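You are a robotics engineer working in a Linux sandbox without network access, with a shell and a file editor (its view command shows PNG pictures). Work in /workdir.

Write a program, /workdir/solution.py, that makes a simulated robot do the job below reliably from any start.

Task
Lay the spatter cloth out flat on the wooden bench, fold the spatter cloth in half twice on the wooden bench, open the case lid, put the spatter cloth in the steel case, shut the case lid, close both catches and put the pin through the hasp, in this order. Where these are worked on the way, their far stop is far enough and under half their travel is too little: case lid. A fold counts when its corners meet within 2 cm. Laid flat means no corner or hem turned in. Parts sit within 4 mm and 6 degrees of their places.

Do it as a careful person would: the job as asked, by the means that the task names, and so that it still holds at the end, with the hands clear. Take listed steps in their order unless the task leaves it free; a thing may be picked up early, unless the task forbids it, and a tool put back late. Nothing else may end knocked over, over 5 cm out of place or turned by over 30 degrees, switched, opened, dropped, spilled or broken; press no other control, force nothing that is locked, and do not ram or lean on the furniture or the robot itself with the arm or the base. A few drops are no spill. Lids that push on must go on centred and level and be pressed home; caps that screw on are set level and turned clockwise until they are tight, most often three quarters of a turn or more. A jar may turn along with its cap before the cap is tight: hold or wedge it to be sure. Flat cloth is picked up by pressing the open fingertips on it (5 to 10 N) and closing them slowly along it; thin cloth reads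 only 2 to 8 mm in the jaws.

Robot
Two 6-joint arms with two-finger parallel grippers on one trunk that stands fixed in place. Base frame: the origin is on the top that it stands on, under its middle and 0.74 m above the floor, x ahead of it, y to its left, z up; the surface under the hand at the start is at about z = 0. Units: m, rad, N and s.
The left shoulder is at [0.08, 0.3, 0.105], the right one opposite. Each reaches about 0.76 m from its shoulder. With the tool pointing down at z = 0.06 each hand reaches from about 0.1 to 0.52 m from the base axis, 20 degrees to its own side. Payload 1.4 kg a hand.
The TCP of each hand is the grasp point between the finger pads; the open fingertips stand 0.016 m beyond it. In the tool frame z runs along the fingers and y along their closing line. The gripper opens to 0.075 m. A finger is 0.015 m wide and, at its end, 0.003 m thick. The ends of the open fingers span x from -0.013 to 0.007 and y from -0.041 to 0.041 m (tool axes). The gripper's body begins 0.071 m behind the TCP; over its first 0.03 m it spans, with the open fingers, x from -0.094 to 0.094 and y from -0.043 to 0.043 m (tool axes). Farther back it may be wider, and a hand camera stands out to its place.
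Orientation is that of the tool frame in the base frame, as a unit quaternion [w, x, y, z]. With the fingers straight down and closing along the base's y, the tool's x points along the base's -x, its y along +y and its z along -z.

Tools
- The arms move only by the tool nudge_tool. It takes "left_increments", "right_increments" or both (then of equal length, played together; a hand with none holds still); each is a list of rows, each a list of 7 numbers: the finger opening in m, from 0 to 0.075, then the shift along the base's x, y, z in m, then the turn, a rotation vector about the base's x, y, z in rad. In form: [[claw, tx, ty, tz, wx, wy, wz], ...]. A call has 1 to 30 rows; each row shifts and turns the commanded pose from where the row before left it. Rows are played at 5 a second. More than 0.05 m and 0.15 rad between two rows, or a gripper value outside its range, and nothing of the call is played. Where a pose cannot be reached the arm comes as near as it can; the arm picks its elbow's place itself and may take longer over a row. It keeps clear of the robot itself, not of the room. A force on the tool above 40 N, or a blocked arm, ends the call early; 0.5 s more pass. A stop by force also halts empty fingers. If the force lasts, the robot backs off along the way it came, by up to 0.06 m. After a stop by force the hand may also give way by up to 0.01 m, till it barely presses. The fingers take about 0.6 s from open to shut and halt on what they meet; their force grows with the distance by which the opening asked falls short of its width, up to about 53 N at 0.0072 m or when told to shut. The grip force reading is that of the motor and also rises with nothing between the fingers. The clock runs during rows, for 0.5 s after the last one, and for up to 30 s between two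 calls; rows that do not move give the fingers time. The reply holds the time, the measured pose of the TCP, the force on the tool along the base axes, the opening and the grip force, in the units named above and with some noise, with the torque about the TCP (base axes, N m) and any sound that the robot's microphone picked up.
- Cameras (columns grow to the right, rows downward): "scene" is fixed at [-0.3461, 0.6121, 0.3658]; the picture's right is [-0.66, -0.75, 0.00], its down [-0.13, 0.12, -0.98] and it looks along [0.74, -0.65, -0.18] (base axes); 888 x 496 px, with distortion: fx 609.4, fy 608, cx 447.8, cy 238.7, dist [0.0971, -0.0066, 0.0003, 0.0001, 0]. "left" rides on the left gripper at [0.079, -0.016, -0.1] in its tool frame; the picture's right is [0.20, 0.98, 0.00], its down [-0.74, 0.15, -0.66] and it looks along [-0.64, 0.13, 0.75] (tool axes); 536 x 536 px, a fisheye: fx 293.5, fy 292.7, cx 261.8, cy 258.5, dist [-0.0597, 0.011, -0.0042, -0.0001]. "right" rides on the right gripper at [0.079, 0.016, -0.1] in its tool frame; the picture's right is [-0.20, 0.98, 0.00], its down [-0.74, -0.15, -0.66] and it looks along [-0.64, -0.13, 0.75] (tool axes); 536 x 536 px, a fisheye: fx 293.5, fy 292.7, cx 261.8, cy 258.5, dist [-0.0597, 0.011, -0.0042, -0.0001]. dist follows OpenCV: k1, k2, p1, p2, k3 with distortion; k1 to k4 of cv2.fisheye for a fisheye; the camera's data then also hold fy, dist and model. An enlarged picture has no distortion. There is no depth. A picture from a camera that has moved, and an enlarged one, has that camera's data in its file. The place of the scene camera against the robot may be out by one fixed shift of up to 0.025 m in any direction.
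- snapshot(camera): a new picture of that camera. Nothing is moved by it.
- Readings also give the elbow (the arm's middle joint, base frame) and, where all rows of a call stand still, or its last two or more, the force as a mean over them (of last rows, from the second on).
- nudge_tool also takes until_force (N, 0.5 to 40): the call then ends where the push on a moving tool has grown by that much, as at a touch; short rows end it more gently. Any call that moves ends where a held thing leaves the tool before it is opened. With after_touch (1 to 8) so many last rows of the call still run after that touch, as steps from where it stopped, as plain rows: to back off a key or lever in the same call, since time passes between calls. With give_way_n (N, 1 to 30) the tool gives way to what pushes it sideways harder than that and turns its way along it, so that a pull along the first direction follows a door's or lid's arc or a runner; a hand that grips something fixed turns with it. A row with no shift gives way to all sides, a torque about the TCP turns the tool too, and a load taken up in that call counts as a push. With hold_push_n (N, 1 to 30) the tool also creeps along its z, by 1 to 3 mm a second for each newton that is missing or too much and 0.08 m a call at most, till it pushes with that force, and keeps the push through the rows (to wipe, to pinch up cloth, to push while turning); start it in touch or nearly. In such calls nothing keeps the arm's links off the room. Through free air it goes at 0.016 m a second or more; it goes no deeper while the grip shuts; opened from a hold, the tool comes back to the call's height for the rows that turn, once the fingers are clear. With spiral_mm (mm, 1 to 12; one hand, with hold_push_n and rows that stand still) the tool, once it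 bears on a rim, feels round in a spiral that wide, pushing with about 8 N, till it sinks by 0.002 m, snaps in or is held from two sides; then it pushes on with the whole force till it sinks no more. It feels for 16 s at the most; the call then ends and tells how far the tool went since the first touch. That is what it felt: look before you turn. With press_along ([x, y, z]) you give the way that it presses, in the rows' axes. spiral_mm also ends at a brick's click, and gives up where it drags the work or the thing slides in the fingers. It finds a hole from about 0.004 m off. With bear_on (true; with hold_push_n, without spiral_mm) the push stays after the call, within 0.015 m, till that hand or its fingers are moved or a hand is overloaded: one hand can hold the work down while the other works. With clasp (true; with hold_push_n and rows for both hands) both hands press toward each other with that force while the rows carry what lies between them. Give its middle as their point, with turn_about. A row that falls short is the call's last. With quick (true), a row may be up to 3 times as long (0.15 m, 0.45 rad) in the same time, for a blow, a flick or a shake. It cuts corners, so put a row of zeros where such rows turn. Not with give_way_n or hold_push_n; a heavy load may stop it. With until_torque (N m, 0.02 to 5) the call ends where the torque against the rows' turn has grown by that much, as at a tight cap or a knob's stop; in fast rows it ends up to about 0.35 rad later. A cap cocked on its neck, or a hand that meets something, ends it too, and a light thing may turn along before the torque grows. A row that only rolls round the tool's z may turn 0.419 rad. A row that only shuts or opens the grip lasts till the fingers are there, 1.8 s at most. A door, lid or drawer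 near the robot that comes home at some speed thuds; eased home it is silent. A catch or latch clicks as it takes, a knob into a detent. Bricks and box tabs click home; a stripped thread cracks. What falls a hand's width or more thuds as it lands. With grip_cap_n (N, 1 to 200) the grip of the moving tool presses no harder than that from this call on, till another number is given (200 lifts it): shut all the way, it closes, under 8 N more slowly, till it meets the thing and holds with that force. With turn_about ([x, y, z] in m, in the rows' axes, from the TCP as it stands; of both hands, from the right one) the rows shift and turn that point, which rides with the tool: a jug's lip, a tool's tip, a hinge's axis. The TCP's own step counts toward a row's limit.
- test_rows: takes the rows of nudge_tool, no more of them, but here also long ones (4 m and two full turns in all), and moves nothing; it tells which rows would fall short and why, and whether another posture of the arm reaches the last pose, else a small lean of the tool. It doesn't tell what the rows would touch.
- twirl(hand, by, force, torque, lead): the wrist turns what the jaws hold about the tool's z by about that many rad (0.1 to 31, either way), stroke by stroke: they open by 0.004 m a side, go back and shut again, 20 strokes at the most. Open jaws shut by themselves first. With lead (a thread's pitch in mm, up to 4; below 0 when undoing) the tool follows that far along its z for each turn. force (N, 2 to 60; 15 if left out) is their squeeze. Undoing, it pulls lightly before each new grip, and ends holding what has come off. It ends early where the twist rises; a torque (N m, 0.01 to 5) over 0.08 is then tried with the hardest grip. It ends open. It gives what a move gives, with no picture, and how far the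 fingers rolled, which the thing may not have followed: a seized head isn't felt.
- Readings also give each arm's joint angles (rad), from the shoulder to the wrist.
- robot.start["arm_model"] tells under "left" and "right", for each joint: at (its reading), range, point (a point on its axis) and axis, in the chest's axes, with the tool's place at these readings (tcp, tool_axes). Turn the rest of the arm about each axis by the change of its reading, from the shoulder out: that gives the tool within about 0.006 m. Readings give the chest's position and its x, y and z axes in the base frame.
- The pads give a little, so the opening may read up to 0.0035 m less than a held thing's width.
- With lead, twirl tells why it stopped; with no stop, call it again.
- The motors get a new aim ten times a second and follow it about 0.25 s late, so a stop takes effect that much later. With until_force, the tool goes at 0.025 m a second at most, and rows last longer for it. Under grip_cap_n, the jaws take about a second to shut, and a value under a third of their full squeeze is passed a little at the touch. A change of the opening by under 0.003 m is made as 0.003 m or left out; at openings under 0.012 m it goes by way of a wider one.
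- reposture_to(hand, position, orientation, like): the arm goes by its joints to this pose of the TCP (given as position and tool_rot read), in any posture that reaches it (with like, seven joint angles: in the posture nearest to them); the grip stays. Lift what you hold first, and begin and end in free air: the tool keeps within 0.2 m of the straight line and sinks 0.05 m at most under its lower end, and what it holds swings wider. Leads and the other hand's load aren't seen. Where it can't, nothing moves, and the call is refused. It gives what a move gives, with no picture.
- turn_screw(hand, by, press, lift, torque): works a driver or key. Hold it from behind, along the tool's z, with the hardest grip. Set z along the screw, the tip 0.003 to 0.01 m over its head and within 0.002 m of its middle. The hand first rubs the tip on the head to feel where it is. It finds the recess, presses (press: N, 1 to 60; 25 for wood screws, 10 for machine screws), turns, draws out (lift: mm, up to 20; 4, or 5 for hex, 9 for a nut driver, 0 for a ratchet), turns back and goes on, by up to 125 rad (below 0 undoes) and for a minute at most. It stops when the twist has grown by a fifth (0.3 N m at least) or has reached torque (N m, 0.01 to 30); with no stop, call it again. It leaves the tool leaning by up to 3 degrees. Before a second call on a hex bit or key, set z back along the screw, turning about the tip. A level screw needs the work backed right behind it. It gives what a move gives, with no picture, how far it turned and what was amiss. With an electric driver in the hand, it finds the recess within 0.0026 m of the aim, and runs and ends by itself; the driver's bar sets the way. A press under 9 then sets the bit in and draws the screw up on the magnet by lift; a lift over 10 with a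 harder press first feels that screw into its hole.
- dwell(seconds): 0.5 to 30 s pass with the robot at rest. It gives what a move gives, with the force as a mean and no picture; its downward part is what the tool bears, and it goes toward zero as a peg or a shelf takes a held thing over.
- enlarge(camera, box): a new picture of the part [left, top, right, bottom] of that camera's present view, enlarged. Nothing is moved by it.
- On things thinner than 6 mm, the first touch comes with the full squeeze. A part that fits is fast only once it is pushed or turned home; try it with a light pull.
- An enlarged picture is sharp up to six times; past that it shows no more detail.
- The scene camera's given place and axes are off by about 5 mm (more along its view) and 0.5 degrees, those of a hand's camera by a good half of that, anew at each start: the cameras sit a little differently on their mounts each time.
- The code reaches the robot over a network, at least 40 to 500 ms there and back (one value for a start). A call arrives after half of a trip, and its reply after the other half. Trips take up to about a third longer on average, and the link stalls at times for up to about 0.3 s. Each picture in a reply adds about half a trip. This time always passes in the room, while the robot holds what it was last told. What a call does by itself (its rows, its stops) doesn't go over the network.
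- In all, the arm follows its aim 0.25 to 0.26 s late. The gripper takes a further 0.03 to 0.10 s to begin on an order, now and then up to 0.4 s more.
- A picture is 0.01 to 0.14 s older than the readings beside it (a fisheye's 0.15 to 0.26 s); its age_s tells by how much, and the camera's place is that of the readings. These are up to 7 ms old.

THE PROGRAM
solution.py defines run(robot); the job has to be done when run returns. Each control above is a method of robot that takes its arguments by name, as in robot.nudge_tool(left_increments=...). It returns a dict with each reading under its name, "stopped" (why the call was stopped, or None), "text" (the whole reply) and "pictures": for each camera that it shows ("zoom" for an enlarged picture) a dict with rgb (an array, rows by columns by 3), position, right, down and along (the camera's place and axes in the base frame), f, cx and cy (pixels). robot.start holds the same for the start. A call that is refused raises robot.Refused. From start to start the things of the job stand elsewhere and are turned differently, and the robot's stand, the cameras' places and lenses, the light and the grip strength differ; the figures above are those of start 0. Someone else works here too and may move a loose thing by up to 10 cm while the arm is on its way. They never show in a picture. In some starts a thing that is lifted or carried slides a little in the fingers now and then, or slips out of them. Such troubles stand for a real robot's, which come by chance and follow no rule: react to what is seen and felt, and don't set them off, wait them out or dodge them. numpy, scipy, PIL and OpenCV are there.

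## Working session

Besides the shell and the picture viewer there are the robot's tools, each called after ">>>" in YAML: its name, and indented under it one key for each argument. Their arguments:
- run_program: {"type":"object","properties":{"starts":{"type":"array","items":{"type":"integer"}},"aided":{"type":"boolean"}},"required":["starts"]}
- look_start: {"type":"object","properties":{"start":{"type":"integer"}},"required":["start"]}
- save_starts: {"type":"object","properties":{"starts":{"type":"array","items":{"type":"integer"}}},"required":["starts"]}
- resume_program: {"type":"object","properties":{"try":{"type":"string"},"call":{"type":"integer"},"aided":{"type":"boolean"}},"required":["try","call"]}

Start 0 reads:
clock: 0.0
left_position: [0.3983, 0.2957, 0.1161]
left_tool_rot: [-0.006, 0.0, 1.0, -0.003]
left_force: [-0.2, -0.9, -0.3]
left_moment: [0.06, 0.01, -0.01]
left_grip_width: 0.075
left_grip_force: 0.0
left_joint angles: [0.009, 0.442, 0.0, 1.321, 1.389, 1.564, 0.009]
left_elbow: [0.1929, 0.2992, 0.344]
right_position: [0.3991, -0.2961, 0.1273]
right_tool_rot: [-0.01, 0.0, 1.0, 0.002]
right_force: [1.0, -0.8, 0.4]
right_moment: [0.03, 0.01, -0.01]
right_grip_width: 0.075
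right_grip_force: 0.0
right_joint angles: [0.009, 0.457, 0.0, 1.255, 1.449, 1.567, 0.009]
right_elbow: [0.1969, -0.2988, 0.3419]
chest position: [-0.0, 0.0001, 0.105]
chest axes: [[1.0, 0.0, 0.0], [0.0, 1.0, 0.0], [0.0, 0.0, 1.0]]
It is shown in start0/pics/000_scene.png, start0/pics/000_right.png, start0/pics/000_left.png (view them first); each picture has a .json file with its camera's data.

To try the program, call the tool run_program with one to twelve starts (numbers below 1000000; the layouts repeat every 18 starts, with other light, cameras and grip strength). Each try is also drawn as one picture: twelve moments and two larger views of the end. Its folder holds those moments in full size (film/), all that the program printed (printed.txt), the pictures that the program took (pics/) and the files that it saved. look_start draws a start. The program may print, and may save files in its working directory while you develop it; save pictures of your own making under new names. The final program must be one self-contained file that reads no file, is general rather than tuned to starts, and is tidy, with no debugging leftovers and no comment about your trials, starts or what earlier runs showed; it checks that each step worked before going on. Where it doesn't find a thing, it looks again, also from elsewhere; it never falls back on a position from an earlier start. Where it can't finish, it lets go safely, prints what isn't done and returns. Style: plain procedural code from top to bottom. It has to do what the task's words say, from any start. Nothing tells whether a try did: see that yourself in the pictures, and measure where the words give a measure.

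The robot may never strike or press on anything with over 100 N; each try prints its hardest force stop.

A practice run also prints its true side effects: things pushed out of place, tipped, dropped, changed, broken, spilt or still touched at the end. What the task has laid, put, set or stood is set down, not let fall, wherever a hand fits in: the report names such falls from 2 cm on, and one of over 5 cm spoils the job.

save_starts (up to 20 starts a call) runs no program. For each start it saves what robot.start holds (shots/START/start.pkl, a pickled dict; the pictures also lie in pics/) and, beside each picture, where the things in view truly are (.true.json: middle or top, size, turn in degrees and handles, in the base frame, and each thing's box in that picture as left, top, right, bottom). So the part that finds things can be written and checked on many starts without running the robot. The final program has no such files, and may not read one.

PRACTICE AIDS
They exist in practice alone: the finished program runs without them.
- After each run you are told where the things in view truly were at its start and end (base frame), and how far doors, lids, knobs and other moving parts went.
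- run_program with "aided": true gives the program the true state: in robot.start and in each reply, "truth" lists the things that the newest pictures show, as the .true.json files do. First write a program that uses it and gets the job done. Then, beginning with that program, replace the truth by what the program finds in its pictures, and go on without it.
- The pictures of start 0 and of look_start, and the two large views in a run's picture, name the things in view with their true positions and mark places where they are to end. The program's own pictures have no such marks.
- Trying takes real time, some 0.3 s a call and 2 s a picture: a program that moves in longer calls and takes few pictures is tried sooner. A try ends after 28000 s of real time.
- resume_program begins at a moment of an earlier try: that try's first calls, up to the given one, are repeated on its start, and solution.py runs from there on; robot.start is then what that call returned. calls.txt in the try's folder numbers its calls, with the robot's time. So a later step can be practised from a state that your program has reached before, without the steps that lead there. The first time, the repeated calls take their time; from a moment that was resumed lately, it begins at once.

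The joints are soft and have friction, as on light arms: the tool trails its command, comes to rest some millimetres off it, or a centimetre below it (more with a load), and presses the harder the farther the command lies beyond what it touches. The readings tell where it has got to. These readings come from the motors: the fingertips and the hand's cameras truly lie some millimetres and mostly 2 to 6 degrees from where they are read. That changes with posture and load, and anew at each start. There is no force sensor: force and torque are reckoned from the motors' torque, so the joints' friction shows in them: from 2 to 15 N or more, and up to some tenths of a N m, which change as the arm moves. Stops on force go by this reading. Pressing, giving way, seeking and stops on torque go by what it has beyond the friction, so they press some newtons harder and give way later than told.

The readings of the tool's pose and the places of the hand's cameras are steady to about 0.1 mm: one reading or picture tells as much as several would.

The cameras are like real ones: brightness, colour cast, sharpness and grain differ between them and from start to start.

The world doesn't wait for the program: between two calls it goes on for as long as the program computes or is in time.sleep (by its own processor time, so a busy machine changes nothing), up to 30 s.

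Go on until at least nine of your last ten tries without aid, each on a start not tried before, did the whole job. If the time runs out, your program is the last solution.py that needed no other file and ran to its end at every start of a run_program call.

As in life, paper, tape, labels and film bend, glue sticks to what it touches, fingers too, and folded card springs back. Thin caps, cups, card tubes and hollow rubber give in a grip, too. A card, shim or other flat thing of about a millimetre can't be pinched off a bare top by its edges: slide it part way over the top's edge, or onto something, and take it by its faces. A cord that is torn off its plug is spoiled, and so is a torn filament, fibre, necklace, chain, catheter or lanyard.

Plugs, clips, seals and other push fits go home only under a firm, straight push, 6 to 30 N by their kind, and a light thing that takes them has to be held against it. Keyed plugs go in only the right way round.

```bash
cd /workdir; ls -laR . | head -50; cat start0/pics/*.json; nproc; free -g; python3 -V
```

```text
.:
total 16
drwxr-xr-x  4 agent agent 4096 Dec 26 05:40 .
drwxr-xr-x 22 root  root  4096 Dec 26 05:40 ..
drwxr-xr-x  2 agent agent 4096 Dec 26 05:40 pics
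drwxr-xr-x  3 agent agent 4096 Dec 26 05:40 start0

./pics:
total 8
drwxr-xr-x 2 agent agent 4096 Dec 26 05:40 .
drwxr-xr-x 4 agent agent 4096 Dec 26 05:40 ..

./start0:
total 12
drwxr-xr-x 3 agent agent 4096 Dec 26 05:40 .
drwxr-xr-x 4 agent agent 4096 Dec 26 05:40 ..
drwxr-xr-x 2 agent agent 4096 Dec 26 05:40 pics

./start0/pics:
total 1420
drwxr-xr-x 2 agent agent   4096 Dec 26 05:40 .
drwxr-xr-x 3 agent agent   4096 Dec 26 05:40 ..
-rw-r--r-- 1 agent agent    276 Jan  1  1970 000_left.json
-rw-r--r-- 1 agent agent 444403 Jan  1  1970 000_left.png
-rw-r--r-- 1 agent agent    275 Jan  1  1970 000_right.json
-rw-r--r-- 1 agent agent 332933 Jan  1  1970 000_right.png
-rw-r--r-- 1 agent agent    278 Jan  1  1970 000_scene.json
-rw-r--r-- 1 agent agent 648331 Jan  1  1970 000_scene.png
{"position": [0.3203, 0.2802, 0.2173], "right": [-0.2019, 0.9794, -0.0037], "down": [0.7467, 0.1565, 0.6464], "along": [0.6337, 0.1277, -0.7629], "f": 293.5, "cx": 261.8, "cy": 258.5, "fy": 292.7, "dist": [-0.0597, 0.011, -0.0042, -0.0001], "model": "fisheye", "age_s": 0.189}{"position": [0.322, -0.2803, 0.229], "right": [0.2043, 0.9789, 0.0005], "down": [0.7512, -0.1571, 0.6411], "along": [0.6276, -0.1306, -0.7675], "f": 293.5, "cx": 261.8, "cy": 258.5, "fy": 292.7, "dist": [-0.0597, 0.011, -0.0042, -0.0001], "model": "fisheye", "age_s": 0.207}{"position": [-0.3461, 0.6121, 0.3658], "right": [-0.6647, -0.7471, 0.0], "down": [-0.1319, 0.1173, -0.9843], "along": [0.7354, -0.6543, -0.1765], "f": 609.4, "cx": 447.8, "cy": 238.7, "fy": 608.0, "dist": [0.0971, -0.0066, 0.0003, 0.0001, 0], "model": "radial", "age_s": 0.078}2
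               total        used        free      shared  buff/cache   available
Mem:               3           0           3           0           0           3
Swap:              0           0           0
Python 3.13.15
```

View /workdir/start0/pics/000_scene.png

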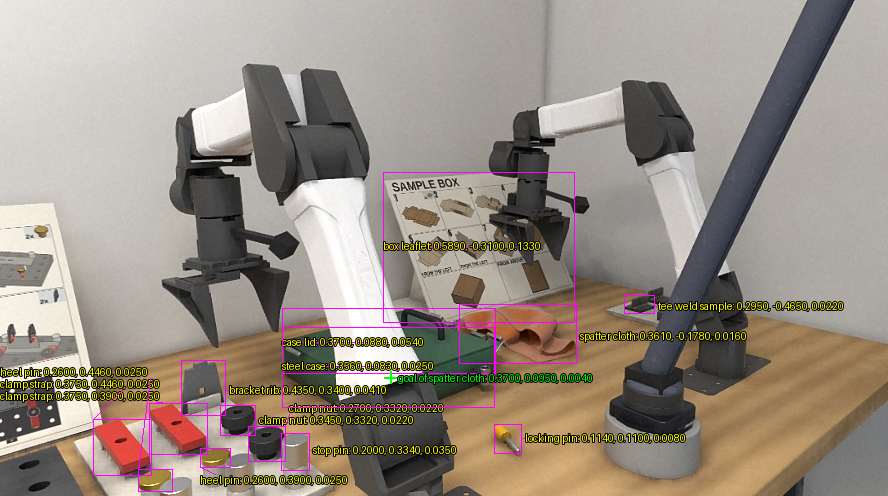

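View /workdir/start0/pics/000_right.png

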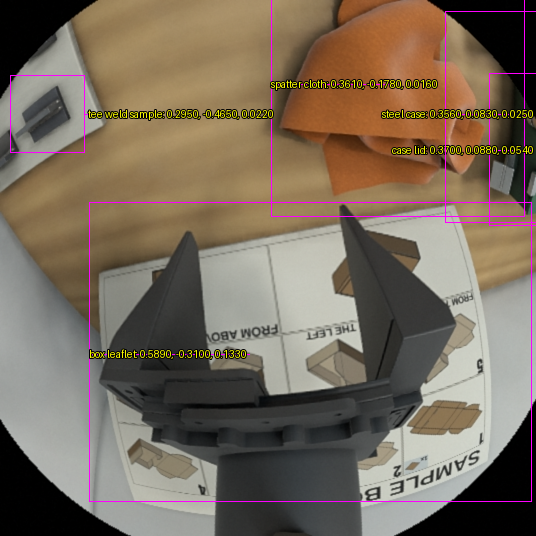

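View /workdir/start0/pics/000_left.png

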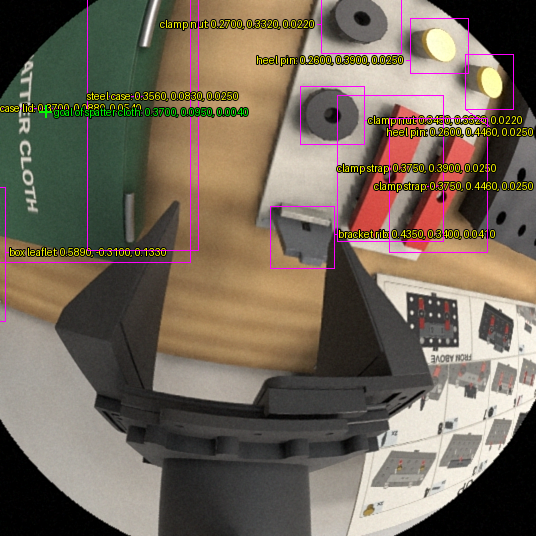

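>>> save_starts:
  starts: [0,1,2,3,4,5,6,7,8,9,10,11,12,13,14,15,16,17]

```text
shots/0: start.pkl, pics/000_scene.true.json, pics/000_right.true.json, pics/000_left.true.json
shots/1: start.pkl, pics/000_scene.true.json, pics/000_right.true.json, pics/000_left.true.json
shots/2: start.pkl, pics/000_scene.true.json, pics/000_right.true.json, pics/000_left.true.json
shots/3: start.pkl, pics/000_scene.true.json, pics/000_right.true.json, pics/000_left.true.json
shots/4: start.pkl, pics/000_scene.true.json, pics/000_right.true.json, pics/000_left.true.json
shots/5: start.pkl, pics/000_scene.true.json, pics/000_right.true.json, pics/000_left.true.json
shots/6: start.pkl, pics/000_scene.true.json, pics/000_right.true.json, pics/000_left.true.json
shots/7: start.pkl, pics/000_scene.true.json, pics/000_right.true.json, pics/000_left.true.json
shots/8: start.pkl, pics/000_scene.true.json, pics/000_right.true.json, pics/000_left.true.json
shots/9: start.pkl, pics/000_scene.true.json, pics/000_right.true.json, pics/000_left.true.json
shots/10: start.pkl, pics/000_scene.true.json, pics/000_right.true.json, pics/000_left.true.json
shots/11: start.pkl, pics/000_scene.true.json, pics/000_right.true.json, pics/000_left.true.json
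shots/12: start.pkl, pics/000_scene.true.json, pics/000_right.true.json, pics/000_left.true.json
shots/13: start.pkl, pics/000_scene.true.json, pics/000_right.true.json, pics/000_left.true.json
shots/14: start.pkl, pics/000_scene.true.json, pics/000_right.true.json, pics/000_left.true.json
shots/15: start.pkl, pics/000_scene.true.json, pics/000_right.true.json, pics/000_left.true.json
shots/16: start.pkl, pics/000_scene.true.json, pics/000_right.true.json, pics/000_left.true.json
shots/17: start.pkl, pics/000_scene.true.json, pics/000_right.true.json, pics/000_left.true.json
```

```bash
cd /workdir; ls shots/0 shots/0/pics; cat shots/0/pics/000_scene.true.json; echo; python3 -c "
import pickle
d=pickle.load(open('shots/0/start.pkl','rb'))
for k,v in d.items():
    if k=='pictures':
        for c,p in v.items(): print(c,{a:(b if a!='rgb' else b.shape) for a,b in p.items()})
    else: print(k,':',v)
"; pip list 2>/dev/null
```

```text
shots/0:
pics
start.pkl

shots/0/pics:
000_left.json
000_left.png
000_left.true.json
000_right.json
000_right.png
000_right.true.json
000_scene.json
000_scene.png
000_scene.true.json
{"time_s": 0.0, "things": [{"name": "spatter cloth", "centre": [0.361, -0.178, 0.016], "corners": [[0.254, -0.112, 0.001], [0.239, -0.186, 0.006], [0.461, -0.24, 0.001], [0.44, -0.113, 0.001]], "top_z": 0.048, "own_corners": [[0.397, -0.097, 0.001], [0.461, -0.24, 0.001], [0.394, -0.152, 0.048], [0.254, -0.112, 0.001]], "lies_open": 0.3, "box": [459, 304, 576, 363]}, {"name": "wooden bench", "top": [0.295, 0.2, 0.0], "size": [1.65, 0.79], "yaw": 90.0}, {"name": "case lid", "centre": [0.37, 0.088, 0.054], "handles": [[0.37, 0.03, 0.081]], "moves": "turns", "axis": [-1.0, 0.0, 0.0], "pivot": [0.37, 0.21, 0.05], "now": -0.0, "shut_open": [0.0, 102.0], "box": [282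, 308, 495, 373]}, {"name": "steel case", "top": [0.37, 0.095, 0.004], "size": [0.212, 0.212], "yaw": 0.0}, {"name": "locking pin", "centre": [0.114, 0.11, 0.008], "size": [0.015, 0.015, 0.05], "yaw": 70.0, "tilt": 90, "foot_top_z": [0.0, 0.015], "box": [494, 424, 521, 453]}, {"name": "bracket rib", "centre": [0.435, 0.34, 0.041], "size": [0.052, 0.006, 0.062], "yaw": -90.0, "tilt": 0, "foot_top_z": [0.01, 0.072], "box": [181, 360, 225, 415]}, {"name": "clamp nut", "centre": [0.345, 0.332, 0.022], "size": [0.036, 0.036, 0.024], "yaw": -90.0, "tilt": 0, "foot_top_z": [0.01, 0.034], "box": [220, 405, 255, 435]}, {"name": "clamp strap", "centre": [0.375, 0.39, 0.025], "size": [0.025, 0.11, 0.01], "yaw": -90.0, "tilt": 0, "foot_top_z": [0.02, 0.03], "box": [149, 403, 207, 454]}, {"name": "clamp nut", "centre": [0.27, 0.332, 0.022], "size": [0.036, 0.036, 0.024], "yaw": -90.0, "tilt": 0, "foot_top_z": [0.01, 0.034], "box": [248, 426, 285, 461]}, {"name": "clamp strap", "centre": [0.375, 0.446, 0.025], "size": [0.025, 0.11, 0.01], "yaw": -90.0, "tilt": 0, "foot_top_z": [0.02, 0.03], "box": [93, 419, 151, 475]}, {"name": "box leaflet", "centre": [0.589, -0.31, 0.133], "size": [0.42, 0.193, 0.265], "yaw": -90.0, "tilt": 0, "foot_top_z": [0.0, 0.265], "box": [383, 172, 574, 322]}, {"name": "heel pin", "centre": [0.26, 0.39, 0.025], "size": [0.027, 0.027, 0.026], "yaw": -90.0, "tilt": 0, "foot_top_z": [0.012, 0.038], "box": [200, 448, 230, 467]}, {"name": "stop pin", "centre": [0.2, 0.334, 0.035], "size": [0.025, 0.025, 0.045], "yaw": -90.0, "tilt": 0, "foot_top_z": [0.012, 0.057], "box": [281, 433, 309, 470]}, {"name": "heel pin", "centre": [0.26, 0.446, 0.025], "size": [0.027, 0.027, 0.026], "yaw": -90.0, "tilt": 0, "foot_top_z": [0.012, 0.038], "box": [138, 469, 172, 491]}, {"name":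 "tee weld sample", "centre": [0.295, -0.465, 0.022], "size": [0.05, 0.036, 0.024], "yaw": -90.0, "tilt": 0, "foot_top_z": [0.01, 0.034], "box": [624, 295, 654, 313]}, {"name": "steel case", "centre": [0.356, 0.083, 0.025], "size": [0.252, 0.247, 0.05], "yaw": 0.0, "tilt": 0, "foot_top_z": [0.0, 0.05], "box": [282, 327, 494, 407]}]}
stopped : None
text : clock: 0.0
left_position: [0.3983, 0.2957, 0.1161]
left_tool_rot: [-0.006, 0.0, 1.0, -0.003]
left_force: [-0.2, -0.9, -0.3]
left_moment: [0.06, 0.01, -0.01]
left_grip_width: 0.075
left_grip_force: 0.0
left_joint angles: [0.009, 0.442, 0.0, 1.321, 1.389, 1.564, 0.009]
left_elbow: [0.1929, 0.2992, 0.344]
right_position: [0.3991, -0.2961, 0.1273]
right_tool_rot: [-0.01, 0.0, 1.0, 0.002]
right_force: [1.0, -0.8, 0.4]
right_moment: [0.03, 0.01, -0.01]
right_grip_width: 0.075
right_grip_force: 0.0
right_joint angles: [0.009, 0.457, 0.0, 1.255, 1.449, 1.567, 0.009]
right_elbow: [0.1969, -0.2988, 0.3419]
chest position: [-0.0, 0.0001, 0.105]
chest axes: [[1.0, 0.0, 0.0], [0.0, 1.0, 0.0], [0.0, 0.0, 1.0]]
clock : 0.0
left_position : [0.3983, 0.2957, 0.1161]
left_tool_rot : [-0.006, 0.0, 1.0, -0.003]
left_force : [-0.2, -0.9, -0.3]
left_moment : [0.06, 0.01, -0.01]
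left_grip_width : 0.075
left_grip_force : 0.0
left_joint angles : [0.009, 0.442, 0.0, 1.321, 1.389, 1.564, 0.009]
left_elbow : [0.1929, 0.2992, 0.344]
right_position : [0.3991, -0.2961, 0.1273]
right_tool_rot : [-0.01, 0.0, 1.0, 0.002]
right_force : [1.0, -0.8, 0.4]
right_moment : [0.03, 0.01, -0.01]
right_grip_width : 0.075
right_grip_force : 0.0
right_joint angles : [0.009, 0.457, 0.0, 1.255, 1.449, 1.567, 0.009]
right_elbow : [0.1969, -0.2988, 0.3419]
chest position : [-0.0, 0.0001, 0.105]
chest axes : [[1.0, 0.0, 0.0], [0.0, 1.0, 0.0], [0.0, 0.0, 1.0]]
scene {'position': array([-0.3461,  0.6121,  0.3658]), 'right': array([-0.6647, -0.7471,  0.    ]), 'down': array([-0.1319,  0.1173, -0.9843]), 'along': array([ 0.7354, -0.6543, -0.1765]), 'f': 609.4, 'cx': 447.8, 'cy': 238.7, 'fy': 608.0, 'dist': array([ 0.0971, -0.0066,  0.0003,  0.0001,  0.    ]), 'model': 'radial', 'age_s': 0.078, 'rgb': (496, 888, 3)}
right {'position': array([ 0.322 , -0.2803,  0.229 ]), 'right': array([2.043e-01, 9.789e-01, 5.000e-04]), 'down': array([ 0.7512, -0.1571,  0.6411]), 'along': array([ 0.6276, -0.1306, -0.7675]), 'f': 293.5, 'cx': 261.8, 'cy': 258.5, 'fy': 292.7, 'dist': array([-0.0597,  0.011 , -0.0042, -0.0001]), 'model': 'fisheye', 'age_s': 0.207, 'rgb': (536, 536, 3)}
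left {'position': array([0.3203, 0.2802, 0.2173]), 'right': array([-0.2019,  0.9794, -0.0037]), 'down': array([0.7467, 0.1565, 0.6464]), 'along': array([ 0.6337,  0.1277, -0.7629]), 'f': 293.5, 'cx': 261.8, 'cy': 258.5, 'fy': 292.7, 'dist': array([-0.0597,  0.011 , -0.0042, -0.0001]), 'model': 'fisheye', 'age_s': 0.189, 'rgb': (536, 536, 3)}
arm_model : {'left': {'at': [0.00838, 0.44244, 0.0, 1.32087, 1.38981, 1.56399, 0.00803], 'range': [[-2.58309, 3.01942], [-1.53589, 2.05949], [0.0, 0.0], [0.03491, 3.05433], [-1.53589, 1.53589], [0.03491, 3.10669], [-2.05949, 2.05949]], 'point': [[0.06, 0.3, -0.0409], [0.08, 0.2998, 0.0], [0.08, 0.2998, 0.0], [0.193, 0.2989, 0.2386], [0.445, 0.2968, 0.2506], [0.4836, 0.2965, 0.1762], [0.4437, 0.2966, 0.1413]], 'axis': [[0.0, 0.0, -1.0], [0.0083, 1.0, 0.0], [0.0, 0.0, 0.0], [0.0083, 1.0, 0.0], [0.0083, 1.0, 0.0], [0.9999, -0.0083, -0.0116], [0.0116, 0.0068, 0.9999]], 'slides': [False, False, False, False, False, False, False], 'tcp': [0.3982, 0.2957, 0.0109], 'tool_axes': [[-0.9999, 0.0002, 0.0116], [0.0002, 1.0, -0.0068], [-0.0116, -0.0068, -0.9999]]}, 'right': {'at': [0.00855, 0.45745, 0.0, 1.25507, 1.44827, 1.56643, 0.00908], 'range': [[-2.58309, 3.01942], [-1.53589, 2.05949], [0.0, 0.0], [0.03491, 3.05433], [-1.53589, 1.53589], [0.03491, 3.10669], [-2.05949, 2.05949]], 'point': [[0.06, -0.3, -0.0409], [0.08, -0.2998, 0.0], [0.08, -0.2998, 0.0], [0.1966, -0.2988, 0.2369], [0.4476, -0.2967, 0.2617], [0.4857, -0.2964, 0.1869], [0.4455, -0.2966, 0.1524]], 'axis': [[0.0, 0.0, 1.0], [-0.0085, 1.0, 0.0], [0.0, 0.0, 0.0], [-0.0085, 1.0, 0.0], [-0.0085, 1.0, 0.0], [-0.9998, -0.0085, 0.0192], [-0.0192, 0.0041, -0.9998]], 'slides': [False, False, False, False, False, False, False], 'tcp': [0.399, -0.296, 0.0223], 'tool_axes': [[-0.9998, 0.0005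, 0.0193], [0.0006, 1.0, 0.0041], [-0.0192, 0.0041, -0.9998]]}}
```

```bash
cd /workdir; mkdir -p dev; cat > dev/mont.py <<'E'
import sys,cv2,numpy as np
def mont(ims,cols,out,scale=1.0):
    h=max(i.shape[0] for i in ims); w=max(i.shape[1] for i in ims)
    rows=(len(ims)+cols-1)//cols
    M=np.zeros((rows*h,cols*w,3),np.uint8)
    for k,i in enumerate(ims):
        M[k//cols*h:k//cols*h+i.shape[0],k%cols*w:k%cols*w+i.shape[1]]=i
    if scale!=1: M=cv2.resize(M,None,fx=scale,fy=scale,interpolation=cv2.INTER_AREA)
    cv2.imwrite(out,M)
if __name__=='__main__':
    out=sys.argv[1]; cols=int(sys.argv[2]); sc=float(sys.argv[3])
    ims=[]
    for f in sys.argv[4:]:
        i=cv2.imread(f); 
        cv2.putText(i,f[-34:],(3,18),0,0.55,(0,0,0),3); cv2.putText(i,f[-34:],(3,18),0,0.55,(0,255,255),1); ims.append(i)
    mont(ims,cols,out,sc)
E
python3 dev/mont.py dev/a.png 3 0.7 $(for i in 0 1 2 3 4 5 6 7 8; do echo shots/$i/pics/000_scene.png; done)
python3 dev/mont.py dev/b.png 3 0.7 $(for i in 9 10 11 12 13 14 15 16 17; do echo shots/$i/pics/000_scene.png; done)
```

```text
(no output)
```

View /workdir/dev/a.png

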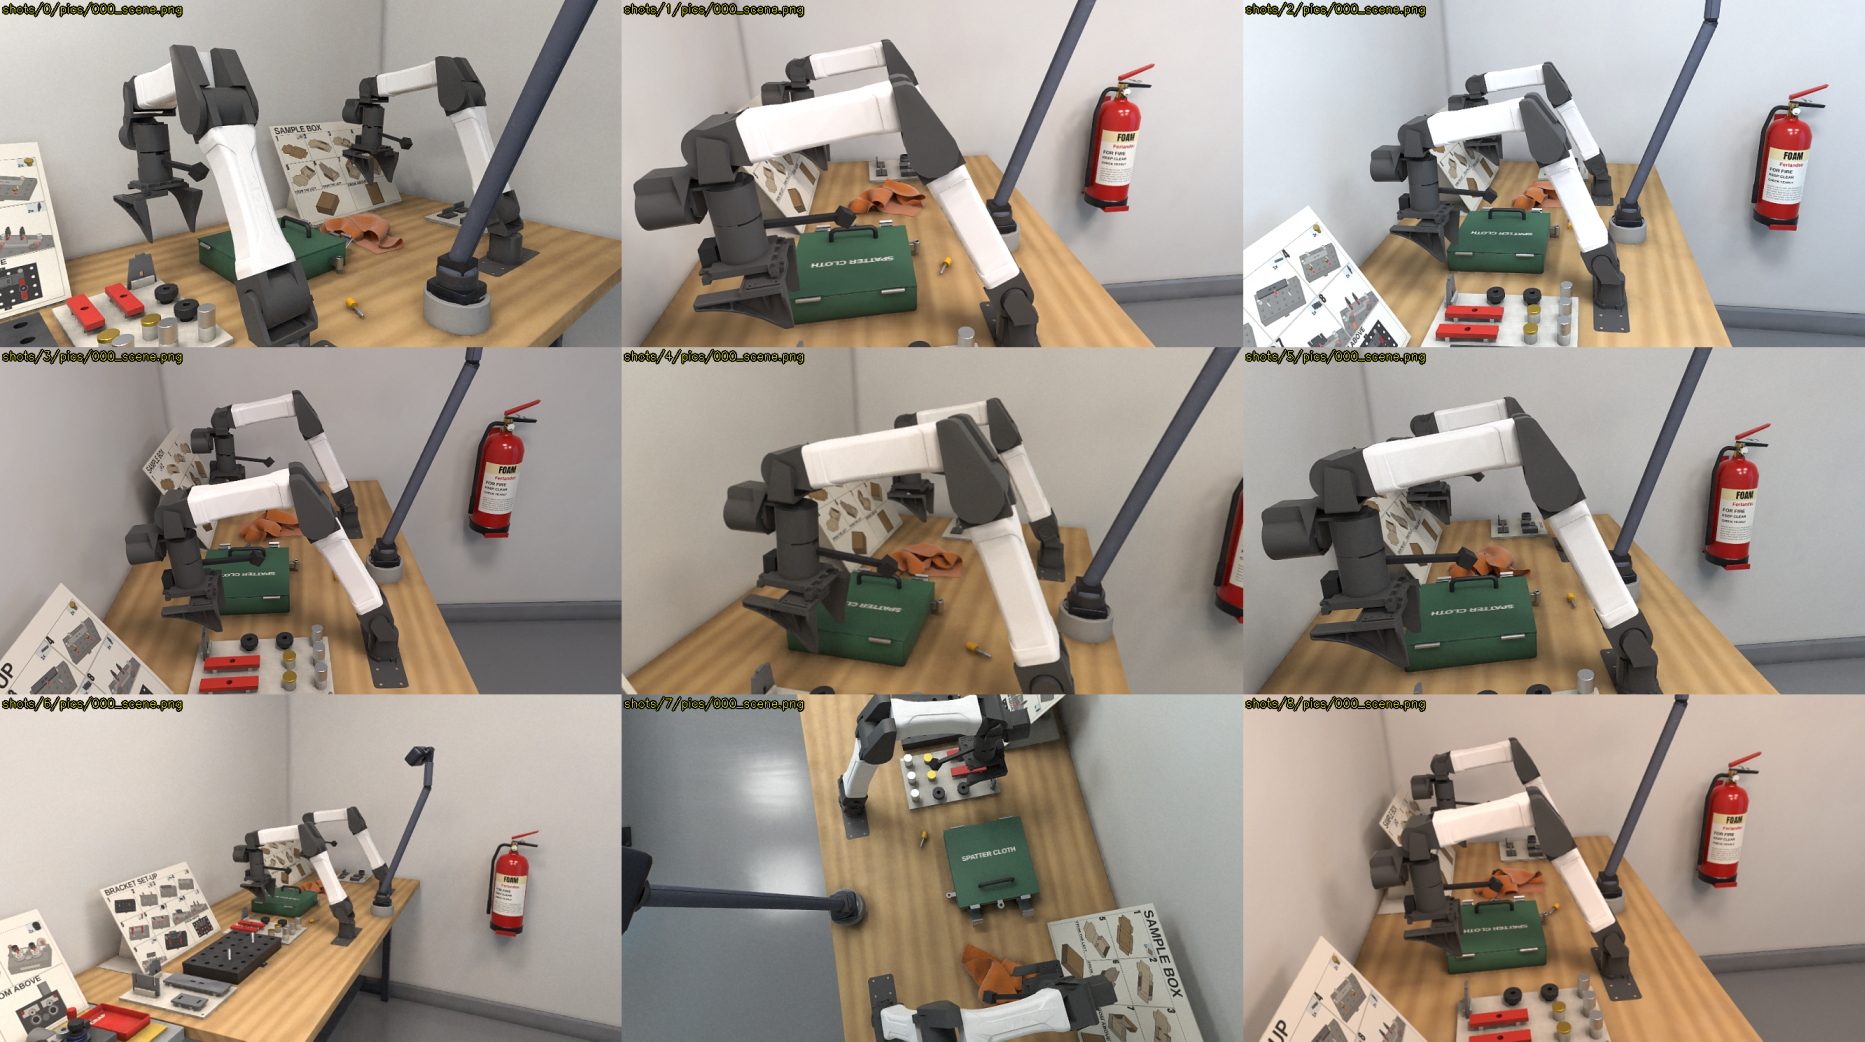

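View /workdir/dev/b.png

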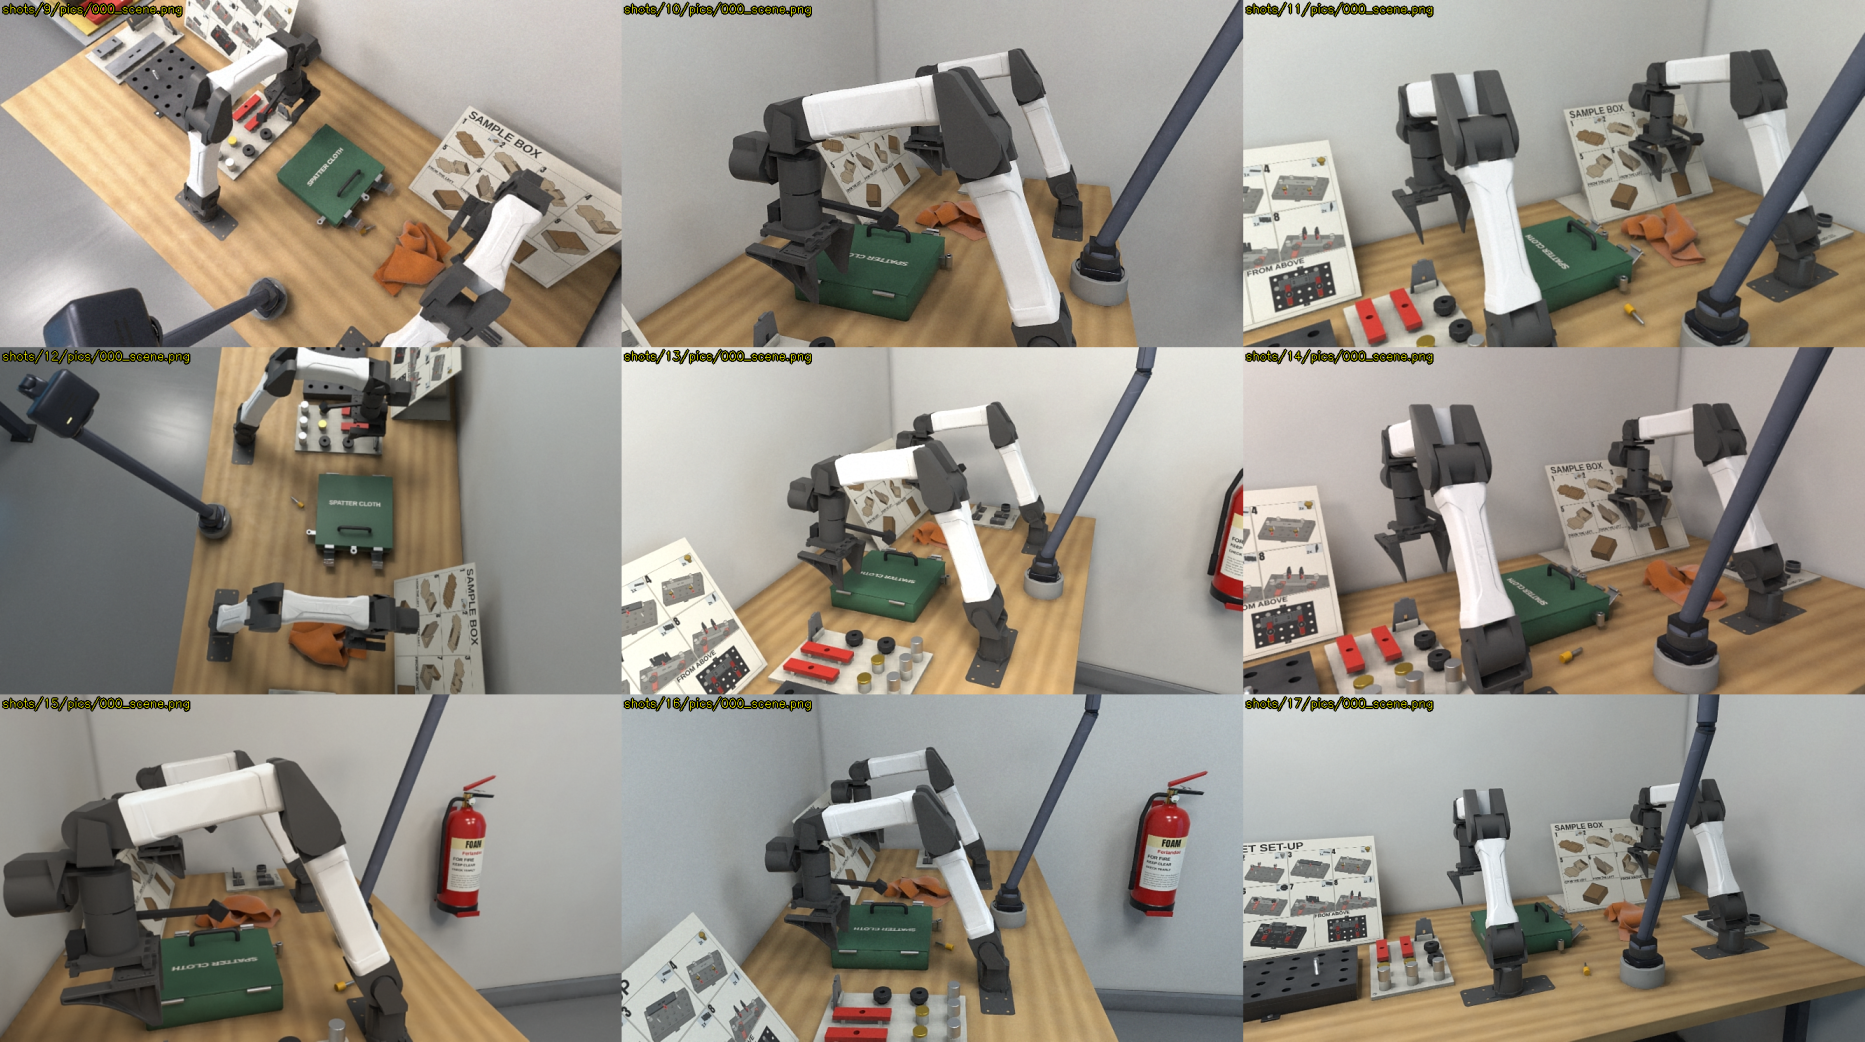

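```bash
cd /workdir; python3 -c "
import json,pickle,numpy as np
for s in range(18):
    T={}
    for c in ['scene','left','right']:
        for t in json.load(open(f'shots/{s}/pics/000_{c}.true.json'))['things']:
            T[(t['name'],str(t.get('centre',t.get('top'))))]=t
    d=pickle.load(open(f'shots/{s}/start.pkl','rb'))
    print('==',s,d['left_position'],d['right_position'],d['pictures']['scene']['position'])
    for (n,_),t in T.items():
        if n=='spatter cloth':
            c=np.array(t['own_corners']); print('  cloth',t['centre'],t['own_corners'],t['top_z'],t['lies_open'])
        elif n=='case lid': print('  lid',t['centre'],t['handles'],t['axis'],t['pivot'],t['shut_open'])
        elif n=='steel case': print('  case',t.get('top'),t.get('centre'),t['size'],t['yaw'])
        elif n=='locking pin': print('  pin',t['centre'],t['size'],t['yaw'])
        elif n=='wooden bench': print('  bench',t['top'],t['size'],t['yaw'])
    print('  others',sorted(set(n for n,_ in T)-{'spatter cloth','case lid','steel case','locking pin','wooden bench'}))
"; python3 -c "
import importlib.metadata as m
print([d.metadata['Name']+' '+d.version for d in m.distributions()])"; which gcc g++ cc
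```

```text
== 0 [0.3983, 0.2957, 0.1161] [0.3991, -0.2961, 0.1273] [-0.3461  0.6121  0.3658]
  cloth [0.361, -0.178, 0.016] [[0.397, -0.097, 0.001], [0.461, -0.24, 0.001], [0.394, -0.152, 0.048], [0.254, -0.112, 0.001]] 0.048 0.3
  bench [0.295, 0.2, 0.0] [1.65, 0.79] 90.0
  lid [0.37, 0.088, 0.054] [[0.37, 0.03, 0.081]] [-1.0, 0.0, 0.0] [0.37, 0.21, 0.05] [0.0, 102.0]
  case [0.37, 0.095, 0.004] None [0.212, 0.212] 0.0
  pin [0.114, 0.11, 0.008] [0.015, 0.015, 0.05] 70.0
  case None [0.356, 0.083, 0.025] [0.252, 0.247, 0.05] 0.0
  others ['box leaflet', 'bracket rib', 'clamp nut', 'clamp strap', 'heel pin', 'stop pin', 'tee weld sample']
== 1 [0.3974, 0.2961, 0.1163] [0.3955, -0.2964, 0.122] [0.2706 0.8373 0.4956]
  cloth [0.239, -0.253, 0.018] [[0.292, -0.187, 0.001], [0.304, -0.342, 0.001], [0.251, -0.241, 0.054], [0.171, -0.159, 0.001]] 0.072 0.29
  bench [0.245, 0.2, 0.0] [1.65, 0.79] 90.0
  lid [0.32, 0.088, 0.054] [[0.32, 0.03, 0.081]] [-1.0, 0.0, 0.0] [0.32, 0.21, 0.05] [0.0, 102.0]
  case [0.32, 0.095, 0.004] None [0.212, 0.212] 0.0
  pin [0.138, 0.087, 0.008] [0.015, 0.015, 0.05] -28.0
  case None [0.306, 0.083, 0.025] [0.252, 0.247, 0.05] 0.0
  others ['box leaflet', 'bracket rib', 'clamp nut', 'clamp strap', 'far case catch', 'heel pin', 'tee weld sample']
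== 2 [0.396, 0.2964, 0.1151] [0.3975, -0.296, 0.1201] [0.1372 1.1741 0.5906]
  cloth [0.256, -0.228, 0.018] [[0.28, -0.148, 0.001], [0.352, -0.274, 0.001], [0.302, -0.223, 0.034], [0.147, -0.174, 0.001]] 0.053 0.28
  bench [0.245, 0.2, 0.0] [1.65, 0.79] 90.0
  lid [0.32, 0.088, 0.054] [[0.32, 0.03, 0.081]] [-1.0, 0.0, 0.0] [0.32, 0.21, 0.05] [0.0, 102.0]
  case [0.32, 0.095, 0.004] None [0.212, 0.212] 0.0
  pin [0.157, -0.052, 0.008] [0.015, 0.015, 0.05] -169.0
  case None [0.306, 0.083, 0.025] [0.252, 0.247, 0.05] 0.0
  others ['box leaflet', 'bracket rib', 'clamp nut', 'clamp strap', 'far case catch', 'heel pin', 'tee weld sample']
== 3 [0.3978, 0.2958, 0.115] [0.3969, -0.2961, 0.1214] [0.2539 1.1032 0.7161]
  cloth [0.31, -0.273, 0.018] [[0.346, -0.193, 0.001], [0.409, -0.331, 0.001], [0.328, -0.26, 0.047], [0.194, -0.226, 0.001]] 0.072 0.29
  bench [0.295, 0.15, 0.0] [1.65, 0.79] 90.0
  lid [0.37, 0.038, 0.054] [[0.37, -0.02, 0.081]] [-1.0, 0.0, 0.0] [0.37, 0.16, 0.05] [0.0, 102.0]
  case [0.37, 0.045, 0.004] None [0.212, 0.212] 0.0
  pin [0.133, 0.003, 0.008] [0.015, 0.015, 0.05] -171.0
  others ['box leaflet', 'bracket rib', 'clamp nut', 'clamp strap', 'far case catch', 'heel pin', 'stop pin']
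== 4 [0.399, 0.2957, 0.1207] [0.3975, -0.2966, 0.1207] [0.1151 0.8225 0.4728]
  cloth [0.399, -0.202, 0.018] [[0.433, -0.127, 0.005], [0.494, -0.268, 0.001], [0.456, -0.222, 0.032], [0.278, -0.161, 0.001]] 0.056 0.29
  bench [0.345, 0.2, 0.0] [1.65, 0.79] 90.0
  lid [0.42, 0.088, 0.054] [[0.42, 0.03, 0.081]] [-1.0, 0.0, 0.0] [0.42, 0.21, 0.05] [0.0, 102.0]
  pin [0.189, 0.137, 0.008] [0.015, 0.015, 0.05] 63.0
  others ['bracket rib', 'butt weld sample', 'clamp nut', 'clamp strap', 'heel pin', 'stop pin', 'tee weld sample']
== 5 [0.3974, 0.2958, 0.1188] [0.396, -0.2962, 0.1242] [0.2768 0.8478 0.4573]
  cloth [0.294, -0.177, 0.019] [[0.355, -0.13, 0.001], [0.34, -0.278, 0.001], [0.326, -0.223, 0.036], [0.23, -0.07, 0.001]] 0.059 0.27
  bench [0.245, 0.2, 0.0] [1.65, 0.79] 90.0
  lid [0.32, 0.088, 0.054] [[0.32, 0.03, 0.081]] [-1.0, 0.0, 0.0] [0.32, 0.21, 0.05] [0.0, 102.0]
  case [0.32, 0.095, 0.004] None [0.212, 0.212] 0.0
  pin [0.11, 0.028, 0.008] [0.015, 0.015, 0.05] 2.0
  case None [0.306, 0.083, 0.025] [0.252, 0.247, 0.05] 0.0
  others ['box leaflet', 'bracket rib', 'clamp nut', 'clamp strap', 'far case catch', 'heel pin', 'tee weld sample']
== 6 [0.3979, 0.296, 0.1127] [0.3988, -0.2964, 0.1198] [-0.4597  1.9301  0.688 ]
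  cloth [0.368, -0.192, 0.018] [[0.412, -0.129, 0.001], [0.441, -0.28, 0.001], [0.406, -0.24, 0.039], [0.276, -0.101, 0.001]] 0.061 0.29
  bench [0.345, 0.2, 0.0] [1.65, 0.79] 90.0
  lid [0.42, 0.088, 0.054] [[0.42, 0.03, 0.081]] [-1.0, 0.0, 0.0] [0.42, 0.21, 0.05] [0.0, 102.0]
  case [0.42, 0.095, 0.004] None [0.212, 0.212] 0.0
  pin [0.229, 0.214, 0.008] [0.015, 0.015, 0.05] 146.0
  others ['bracket rib', 'clamp nut', 'clamp strap', 'heel pin', 'stop pin', 'tee weld sample']
== 7 [0.3959, 0.2958, 0.1154] [0.397, -0.2962, 0.1204] [ 0.2214 -0.1591  1.0844]
  cloth [0.381, -0.283, 0.021] [[0.446, -0.232, 0.002], [0.417, -0.383, 0.001], [0.398, -0.347, 0.066], [0.313, -0.163, 0.004]] 0.066 0.28
  bench [0.345, 0.15, 0.0] [1.65, 0.79] 90.0
  lid [0.42, 0.038, 0.054] [[0.42, -0.02, 0.081]] [-1.0, 0.0, 0.0] [0.42, 0.16, 0.05] [0.0, 102.0]
  case [0.42, 0.045, 0.004] None [0.212, 0.212] 0.0
  pin [0.248, 0.154, 0.008] [0.015, 0.015, 0.05] 152.0
  others ['bracket rib', 'clamp nut', 'clamp strap', 'heel pin', 'near case catch', 'stop pin']
== 8 [0.3972, 0.296, 0.1155] [0.3976, -0.2954, 0.1206] [0.3223 1.169  0.6562]
  cloth [0.272, -0.174, 0.015] [[0.309, -0.096, 0.001], [0.373, -0.231, 0.002], [0.261, -0.129, 0.036], [0.171, -0.112, 0.001]] 0.049 0.3
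  bench [0.245, 0.25, 0.0] [1.65, 0.79] 90.0
  lid [0.32, 0.138, 0.054] [[0.32, 0.08, 0.081]] [-1.0, 0.0, 0.0] [0.32, 0.26, 0.05] [0.0, 102.0]
  case [0.32, 0.145, 0.004] None [0.212, 0.212] 0.0
  pin [0.156, 0.009, 0.008] [0.015, 0.015, 0.05] -34.0
  case None [0.306, 0.133, 0.025] [0.252, 0.247, 0.05] 0.0
  others ['box leaflet', 'bracket rib', 'clamp nut', 'clamp strap', 'corner weld sample', 'heel pin', 'stop pin', 'tee weld sample']
== 9 [0.3944, 0.296, 0.1158] [0.3977, -0.2967, 0.1206] [-0.0077 -0.1407  1.0365]
  cloth [0.333, -0.223, 0.017] [[0.349, -0.159, 0.001], [0.426, -0.289, 0.001], [0.328, -0.169, 0.022], [0.223, -0.171, 0.001]] 0.054 0.27
  bench [0.295, 0.2, 0.0] [1.65, 0.79] 90.0
  lid [0.37, 0.088, 0.054] [[0.37, 0.03, 0.081]] [-1.0, 0.0, 0.0] [0.37, 0.21, 0.05] [0.0, 102.0]
  case [0.37, 0.095, 0.004] None [0.212, 0.212] 0.0
  pin [0.316, -0.084, 0.008] [0.015, 0.015, 0.05] -116.0
  others ['box leaflet', 'bracket rib', 'clamp nut', 'clamp strap', 'heel pin', 'stop pin', 'tee weld sample']
== 10 [0.3982, 0.2962, 0.1221] [0.3948, -0.2956, 0.1229] [0.0769 0.8126 0.479 ]
  cloth [0.332, -0.211, 0.019] [[0.383, -0.148, 0.001], [0.397, -0.301, 0.001], [0.374, -0.216, 0.053], [0.266, -0.121, 0.001]] 0.057 0.27
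  bench [0.345, 0.2, 0.0] [1.65, 0.79] 90.0
  lid [0.42, 0.088, 0.054] [[0.42, 0.03, 0.081]] [-1.0, 0.0, 0.0] [0.42, 0.21, 0.05] [0.0, 102.0]
  case [0.42, 0.095, 0.004] None [0.212, 0.212] 0.0
  others ['bracket rib', 'butt weld sample', 'clamp nut', 'clamp strap', 'heel pin', 'stop pin', 'tee weld sample']
== 11 [0.3962, 0.2958, 0.1149] [0.3966, -0.2958, 0.1209] [-0.4132  0.5378  0.5186]
  cloth [0.309, -0.2, 0.018] [[0.342, -0.131, 0.001], [0.406, -0.266, 0.001], [0.344, -0.217, 0.056], [0.205, -0.13, 0.001]] 0.077 0.28
  bench [0.245, 0.2, 0.0] [1.65, 0.79] 90.0
  lid [0.32, 0.088, 0.054] [[0.32, 0.03, 0.081]] [-1.0, 0.0, 0.0] [0.32, 0.21, 0.05] [0.0, 102.0]
  case [0.32, 0.095, 0.004] None [0.212, 0.212] 0.0
  pin [0.121, 0.053, 0.008] [0.015, 0.015, 0.05] 83.0
  case None [0.306, 0.083, 0.025] [0.252, 0.247, 0.05] 0.0
  others ['box leaflet', 'bracket rib', 'clamp nut', 'clamp strap', 'far case catch', 'heel pin', 'tee weld sample']
== 12 [0.3975, 0.2959, 0.1119] [0.3987, -0.2954, 0.12] [ 0.332  -0.4364  1.3782]
  cloth [0.366, -0.316, 0.015] [[0.4, -0.227, 0.001], [0.465, -0.373, 0.002], [0.353, -0.283, 0.035], [0.268, -0.251, 0.001]] 0.051 0.31
  bench [0.345, 0.15, 0.0] [1.65, 0.79] 90.0
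  lid [0.42, 0.038, 0.054] [[0.42, -0.02, 0.081]] [-1.0, 0.0, 0.0] [0.42, 0.16, 0.05] [0.0, 102.0]
  case [0.42, 0.045, 0.004] None [0.212, 0.212] 0.0
  pin [0.244, 0.079, 0.008] [0.015, 0.015, 0.05] 52.0
  others ['bracket rib', 'clamp nut', 'clamp strap', 'heel pin', 'near case catch', 'stop pin']
== 13 [0.3989, 0.2959, 0.1219] [0.3953, -0.2966, 0.1223] [-0.1063  1.1208  0.6337]
  cloth [0.361, -0.21, 0.019] [[0.395, -0.155, 0.001], [0.424, -0.295, 0.001], [0.381, -0.17, 0.022], [0.274, -0.135, 0.001]] 0.064 0.24
  bench [0.295, 0.25, 0.0] [1.65, 0.79] 90.0
  lid [0.37, 0.138, 0.054] [[0.37, 0.08, 0.081]] [-1.0, 0.0, 0.0] [0.37, 0.26, 0.05] [0.0, 102.0]
  case [0.37, 0.145, 0.004] None [0.212, 0.212] 0.0
  pin [0.31, -0.034, 0.008] [0.015, 0.015, 0.05] -85.0
  case None [0.356, 0.133, 0.025] [0.252, 0.247, 0.05] 0.0
  others ['box leaflet', 'bracket rib', 'butt weld sample', 'clamp nut', 'clamp strap', 'heel pin', 'stop pin', 'tee weld sample']
== 14 [0.3967, 0.2959, 0.1156] [0.3979, -0.2961, 0.1207] [-0.4371  0.5476  0.4309]
  cloth [0.247, -0.263, 0.019] [[0.269, -0.196, 0.001], [0.327, -0.336, 0.001], [0.301, -0.287, 0.027], [0.137, -0.184, 0.001]] 0.065 0.27
  bench [0.245, 0.2, 0.0] [1.65, 0.79] 90.0
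  lid [0.32, 0.088, 0.054] [[0.32, 0.03, 0.081]] [-1.0, 0.0, 0.0] [0.32, 0.21, 0.05] [0.0, 102.0]
  case [0.32, 0.095, 0.004] None [0.212, 0.212] 0.0
  pin [0.139, 0.125, 0.008] [0.015, 0.015, 0.05] -170.0
  case None [0.306, 0.083, 0.025] [0.252, 0.247, 0.05] 0.0
  others ['box leaflet', 'bracket rib', 'clamp nut', 'clamp strap', 'far case catch', 'heel pin', 'tee weld sample']
== 15 [0.3944, 0.2958, 0.1153] [0.3977, -0.2962, 0.1206] [0.314  0.8461 0.4485]
  cloth [0.264, -0.205, 0.019] [[0.334, -0.161, 0.001], [0.322, -0.313, 0.001], [0.307, -0.221, 0.034], [0.185, -0.127, 0.001]] 0.057 0.28
  bench [0.245, 0.2, 0.0] [1.65, 0.79] 90.0
  lid [0.32, 0.088, 0.054] [[0.32, 0.03, 0.081]] [-1.0, 0.0, 0.0] [0.32, 0.21, 0.05] [0.0, 102.0]
  case [0.32, 0.095, 0.004] None [0.212, 0.212] 0.0
  pin [0.08, 0.165, 0.008] [0.015, 0.015, 0.05] 109.0
  case None [0.306, 0.083, 0.025] [0.252, 0.247, 0.05] 0.0
  others ['box leaflet', 'bracket rib', 'clamp nut', 'clamp strap', 'heel pin', 'stop pin', 'tee weld sample']
== 16 [0.395, 0.2965, 0.1152] [0.3972, -0.296, 0.1207] [0.1527 1.1834 0.623 ]
  cloth [0.264, -0.169, 0.017] [[0.328, -0.117, 0.001], [0.316, -0.266, 0.001], [0.319, -0.186, 0.047], [0.198, -0.063, 0.001]] 0.051 0.28
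  bench [0.245, 0.25, 0.0] [1.65, 0.79] 90.0
  lid [0.32, 0.138, 0.054] [[0.32, 0.08, 0.081]] [-1.0, 0.0, 0.0] [0.32, 0.26, 0.05] [0.0, 102.0]
  case [0.32, 0.145, 0.004] None [0.212, 0.212] 0.0
  pin [0.174, 0.155, 0.008] [0.015, 0.015, 0.05] -119.0
  case None [0.306, 0.133, 0.025] [0.252, 0.247, 0.05] 0.0
  others ['box leaflet', 'bracket rib', 'clamp nut', 'clamp strap', 'corner weld sample', 'heel pin', 'stop pin', 'tee weld sample']
== 17 [0.3979, 0.2961, 0.1083] [0.3975, -0.2959, 0.121] [-0.8624  0.5385  0.5177]
  cloth [0.3, -0.147, 0.019] [[0.337, -0.094, 0.001], [0.374, -0.229, 0.001], [0.361, -0.15, 0.062], [0.203, -0.057, 0.001]] 0.066 0.27
  bench [0.245, 0.3, 0.0] [1.65, 0.79] 90.0
  lid [0.32, 0.188, 0.054] [[0.32, 0.13, 0.081]] [-1.0, 0.0, 0.0] [0.32, 0.31, 0.05] [0.0, 102.0]
  case [0.32, 0.195, 0.004] None [0.212, 0.212] 0.0
  pin [0.078, 0.104, 0.008] [0.015, 0.015, 0.05] -110.0
  case None [0.306, 0.183, 0.025] [0.252, 0.247, 0.05] 0.0
  others ['box leaflet', 'bracket rib', 'butt weld sample', 'clamp nut', 'clamp strap', 'corner weld sample', 'far case catch', 'tee weld sample']
['opencv-python-headless 4.12.0.88', 'PyOpenGL 3.1.10', 'scipy 1.16.1', 'pillow 12.3.0', 'fsspec 2024.12.0', 'numpy 2.3.5', 'absl-py 2.2.2', 'glfw 2.10.0', 'mujoco 3.10.0', 'etils 1.12.0', 'typing_extensions 4.15.0', 'importlib_resources 6.4.4', 'zipp 3.21.0']which: no gcc in (/usr/local/sbin:/usr/local/bin:/usr/sbin:/usr/bin:/sbin:/bin)
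which: no g++ in (/usr/local/sbin:/usr/local/bin:/usr/sbin:/usr/bin:/sbin:/bin)
which: no cc in (/usr/local/sbin:/usr/local/bin:/usr/sbin:/usr/bin:/sbin:/bin)
```

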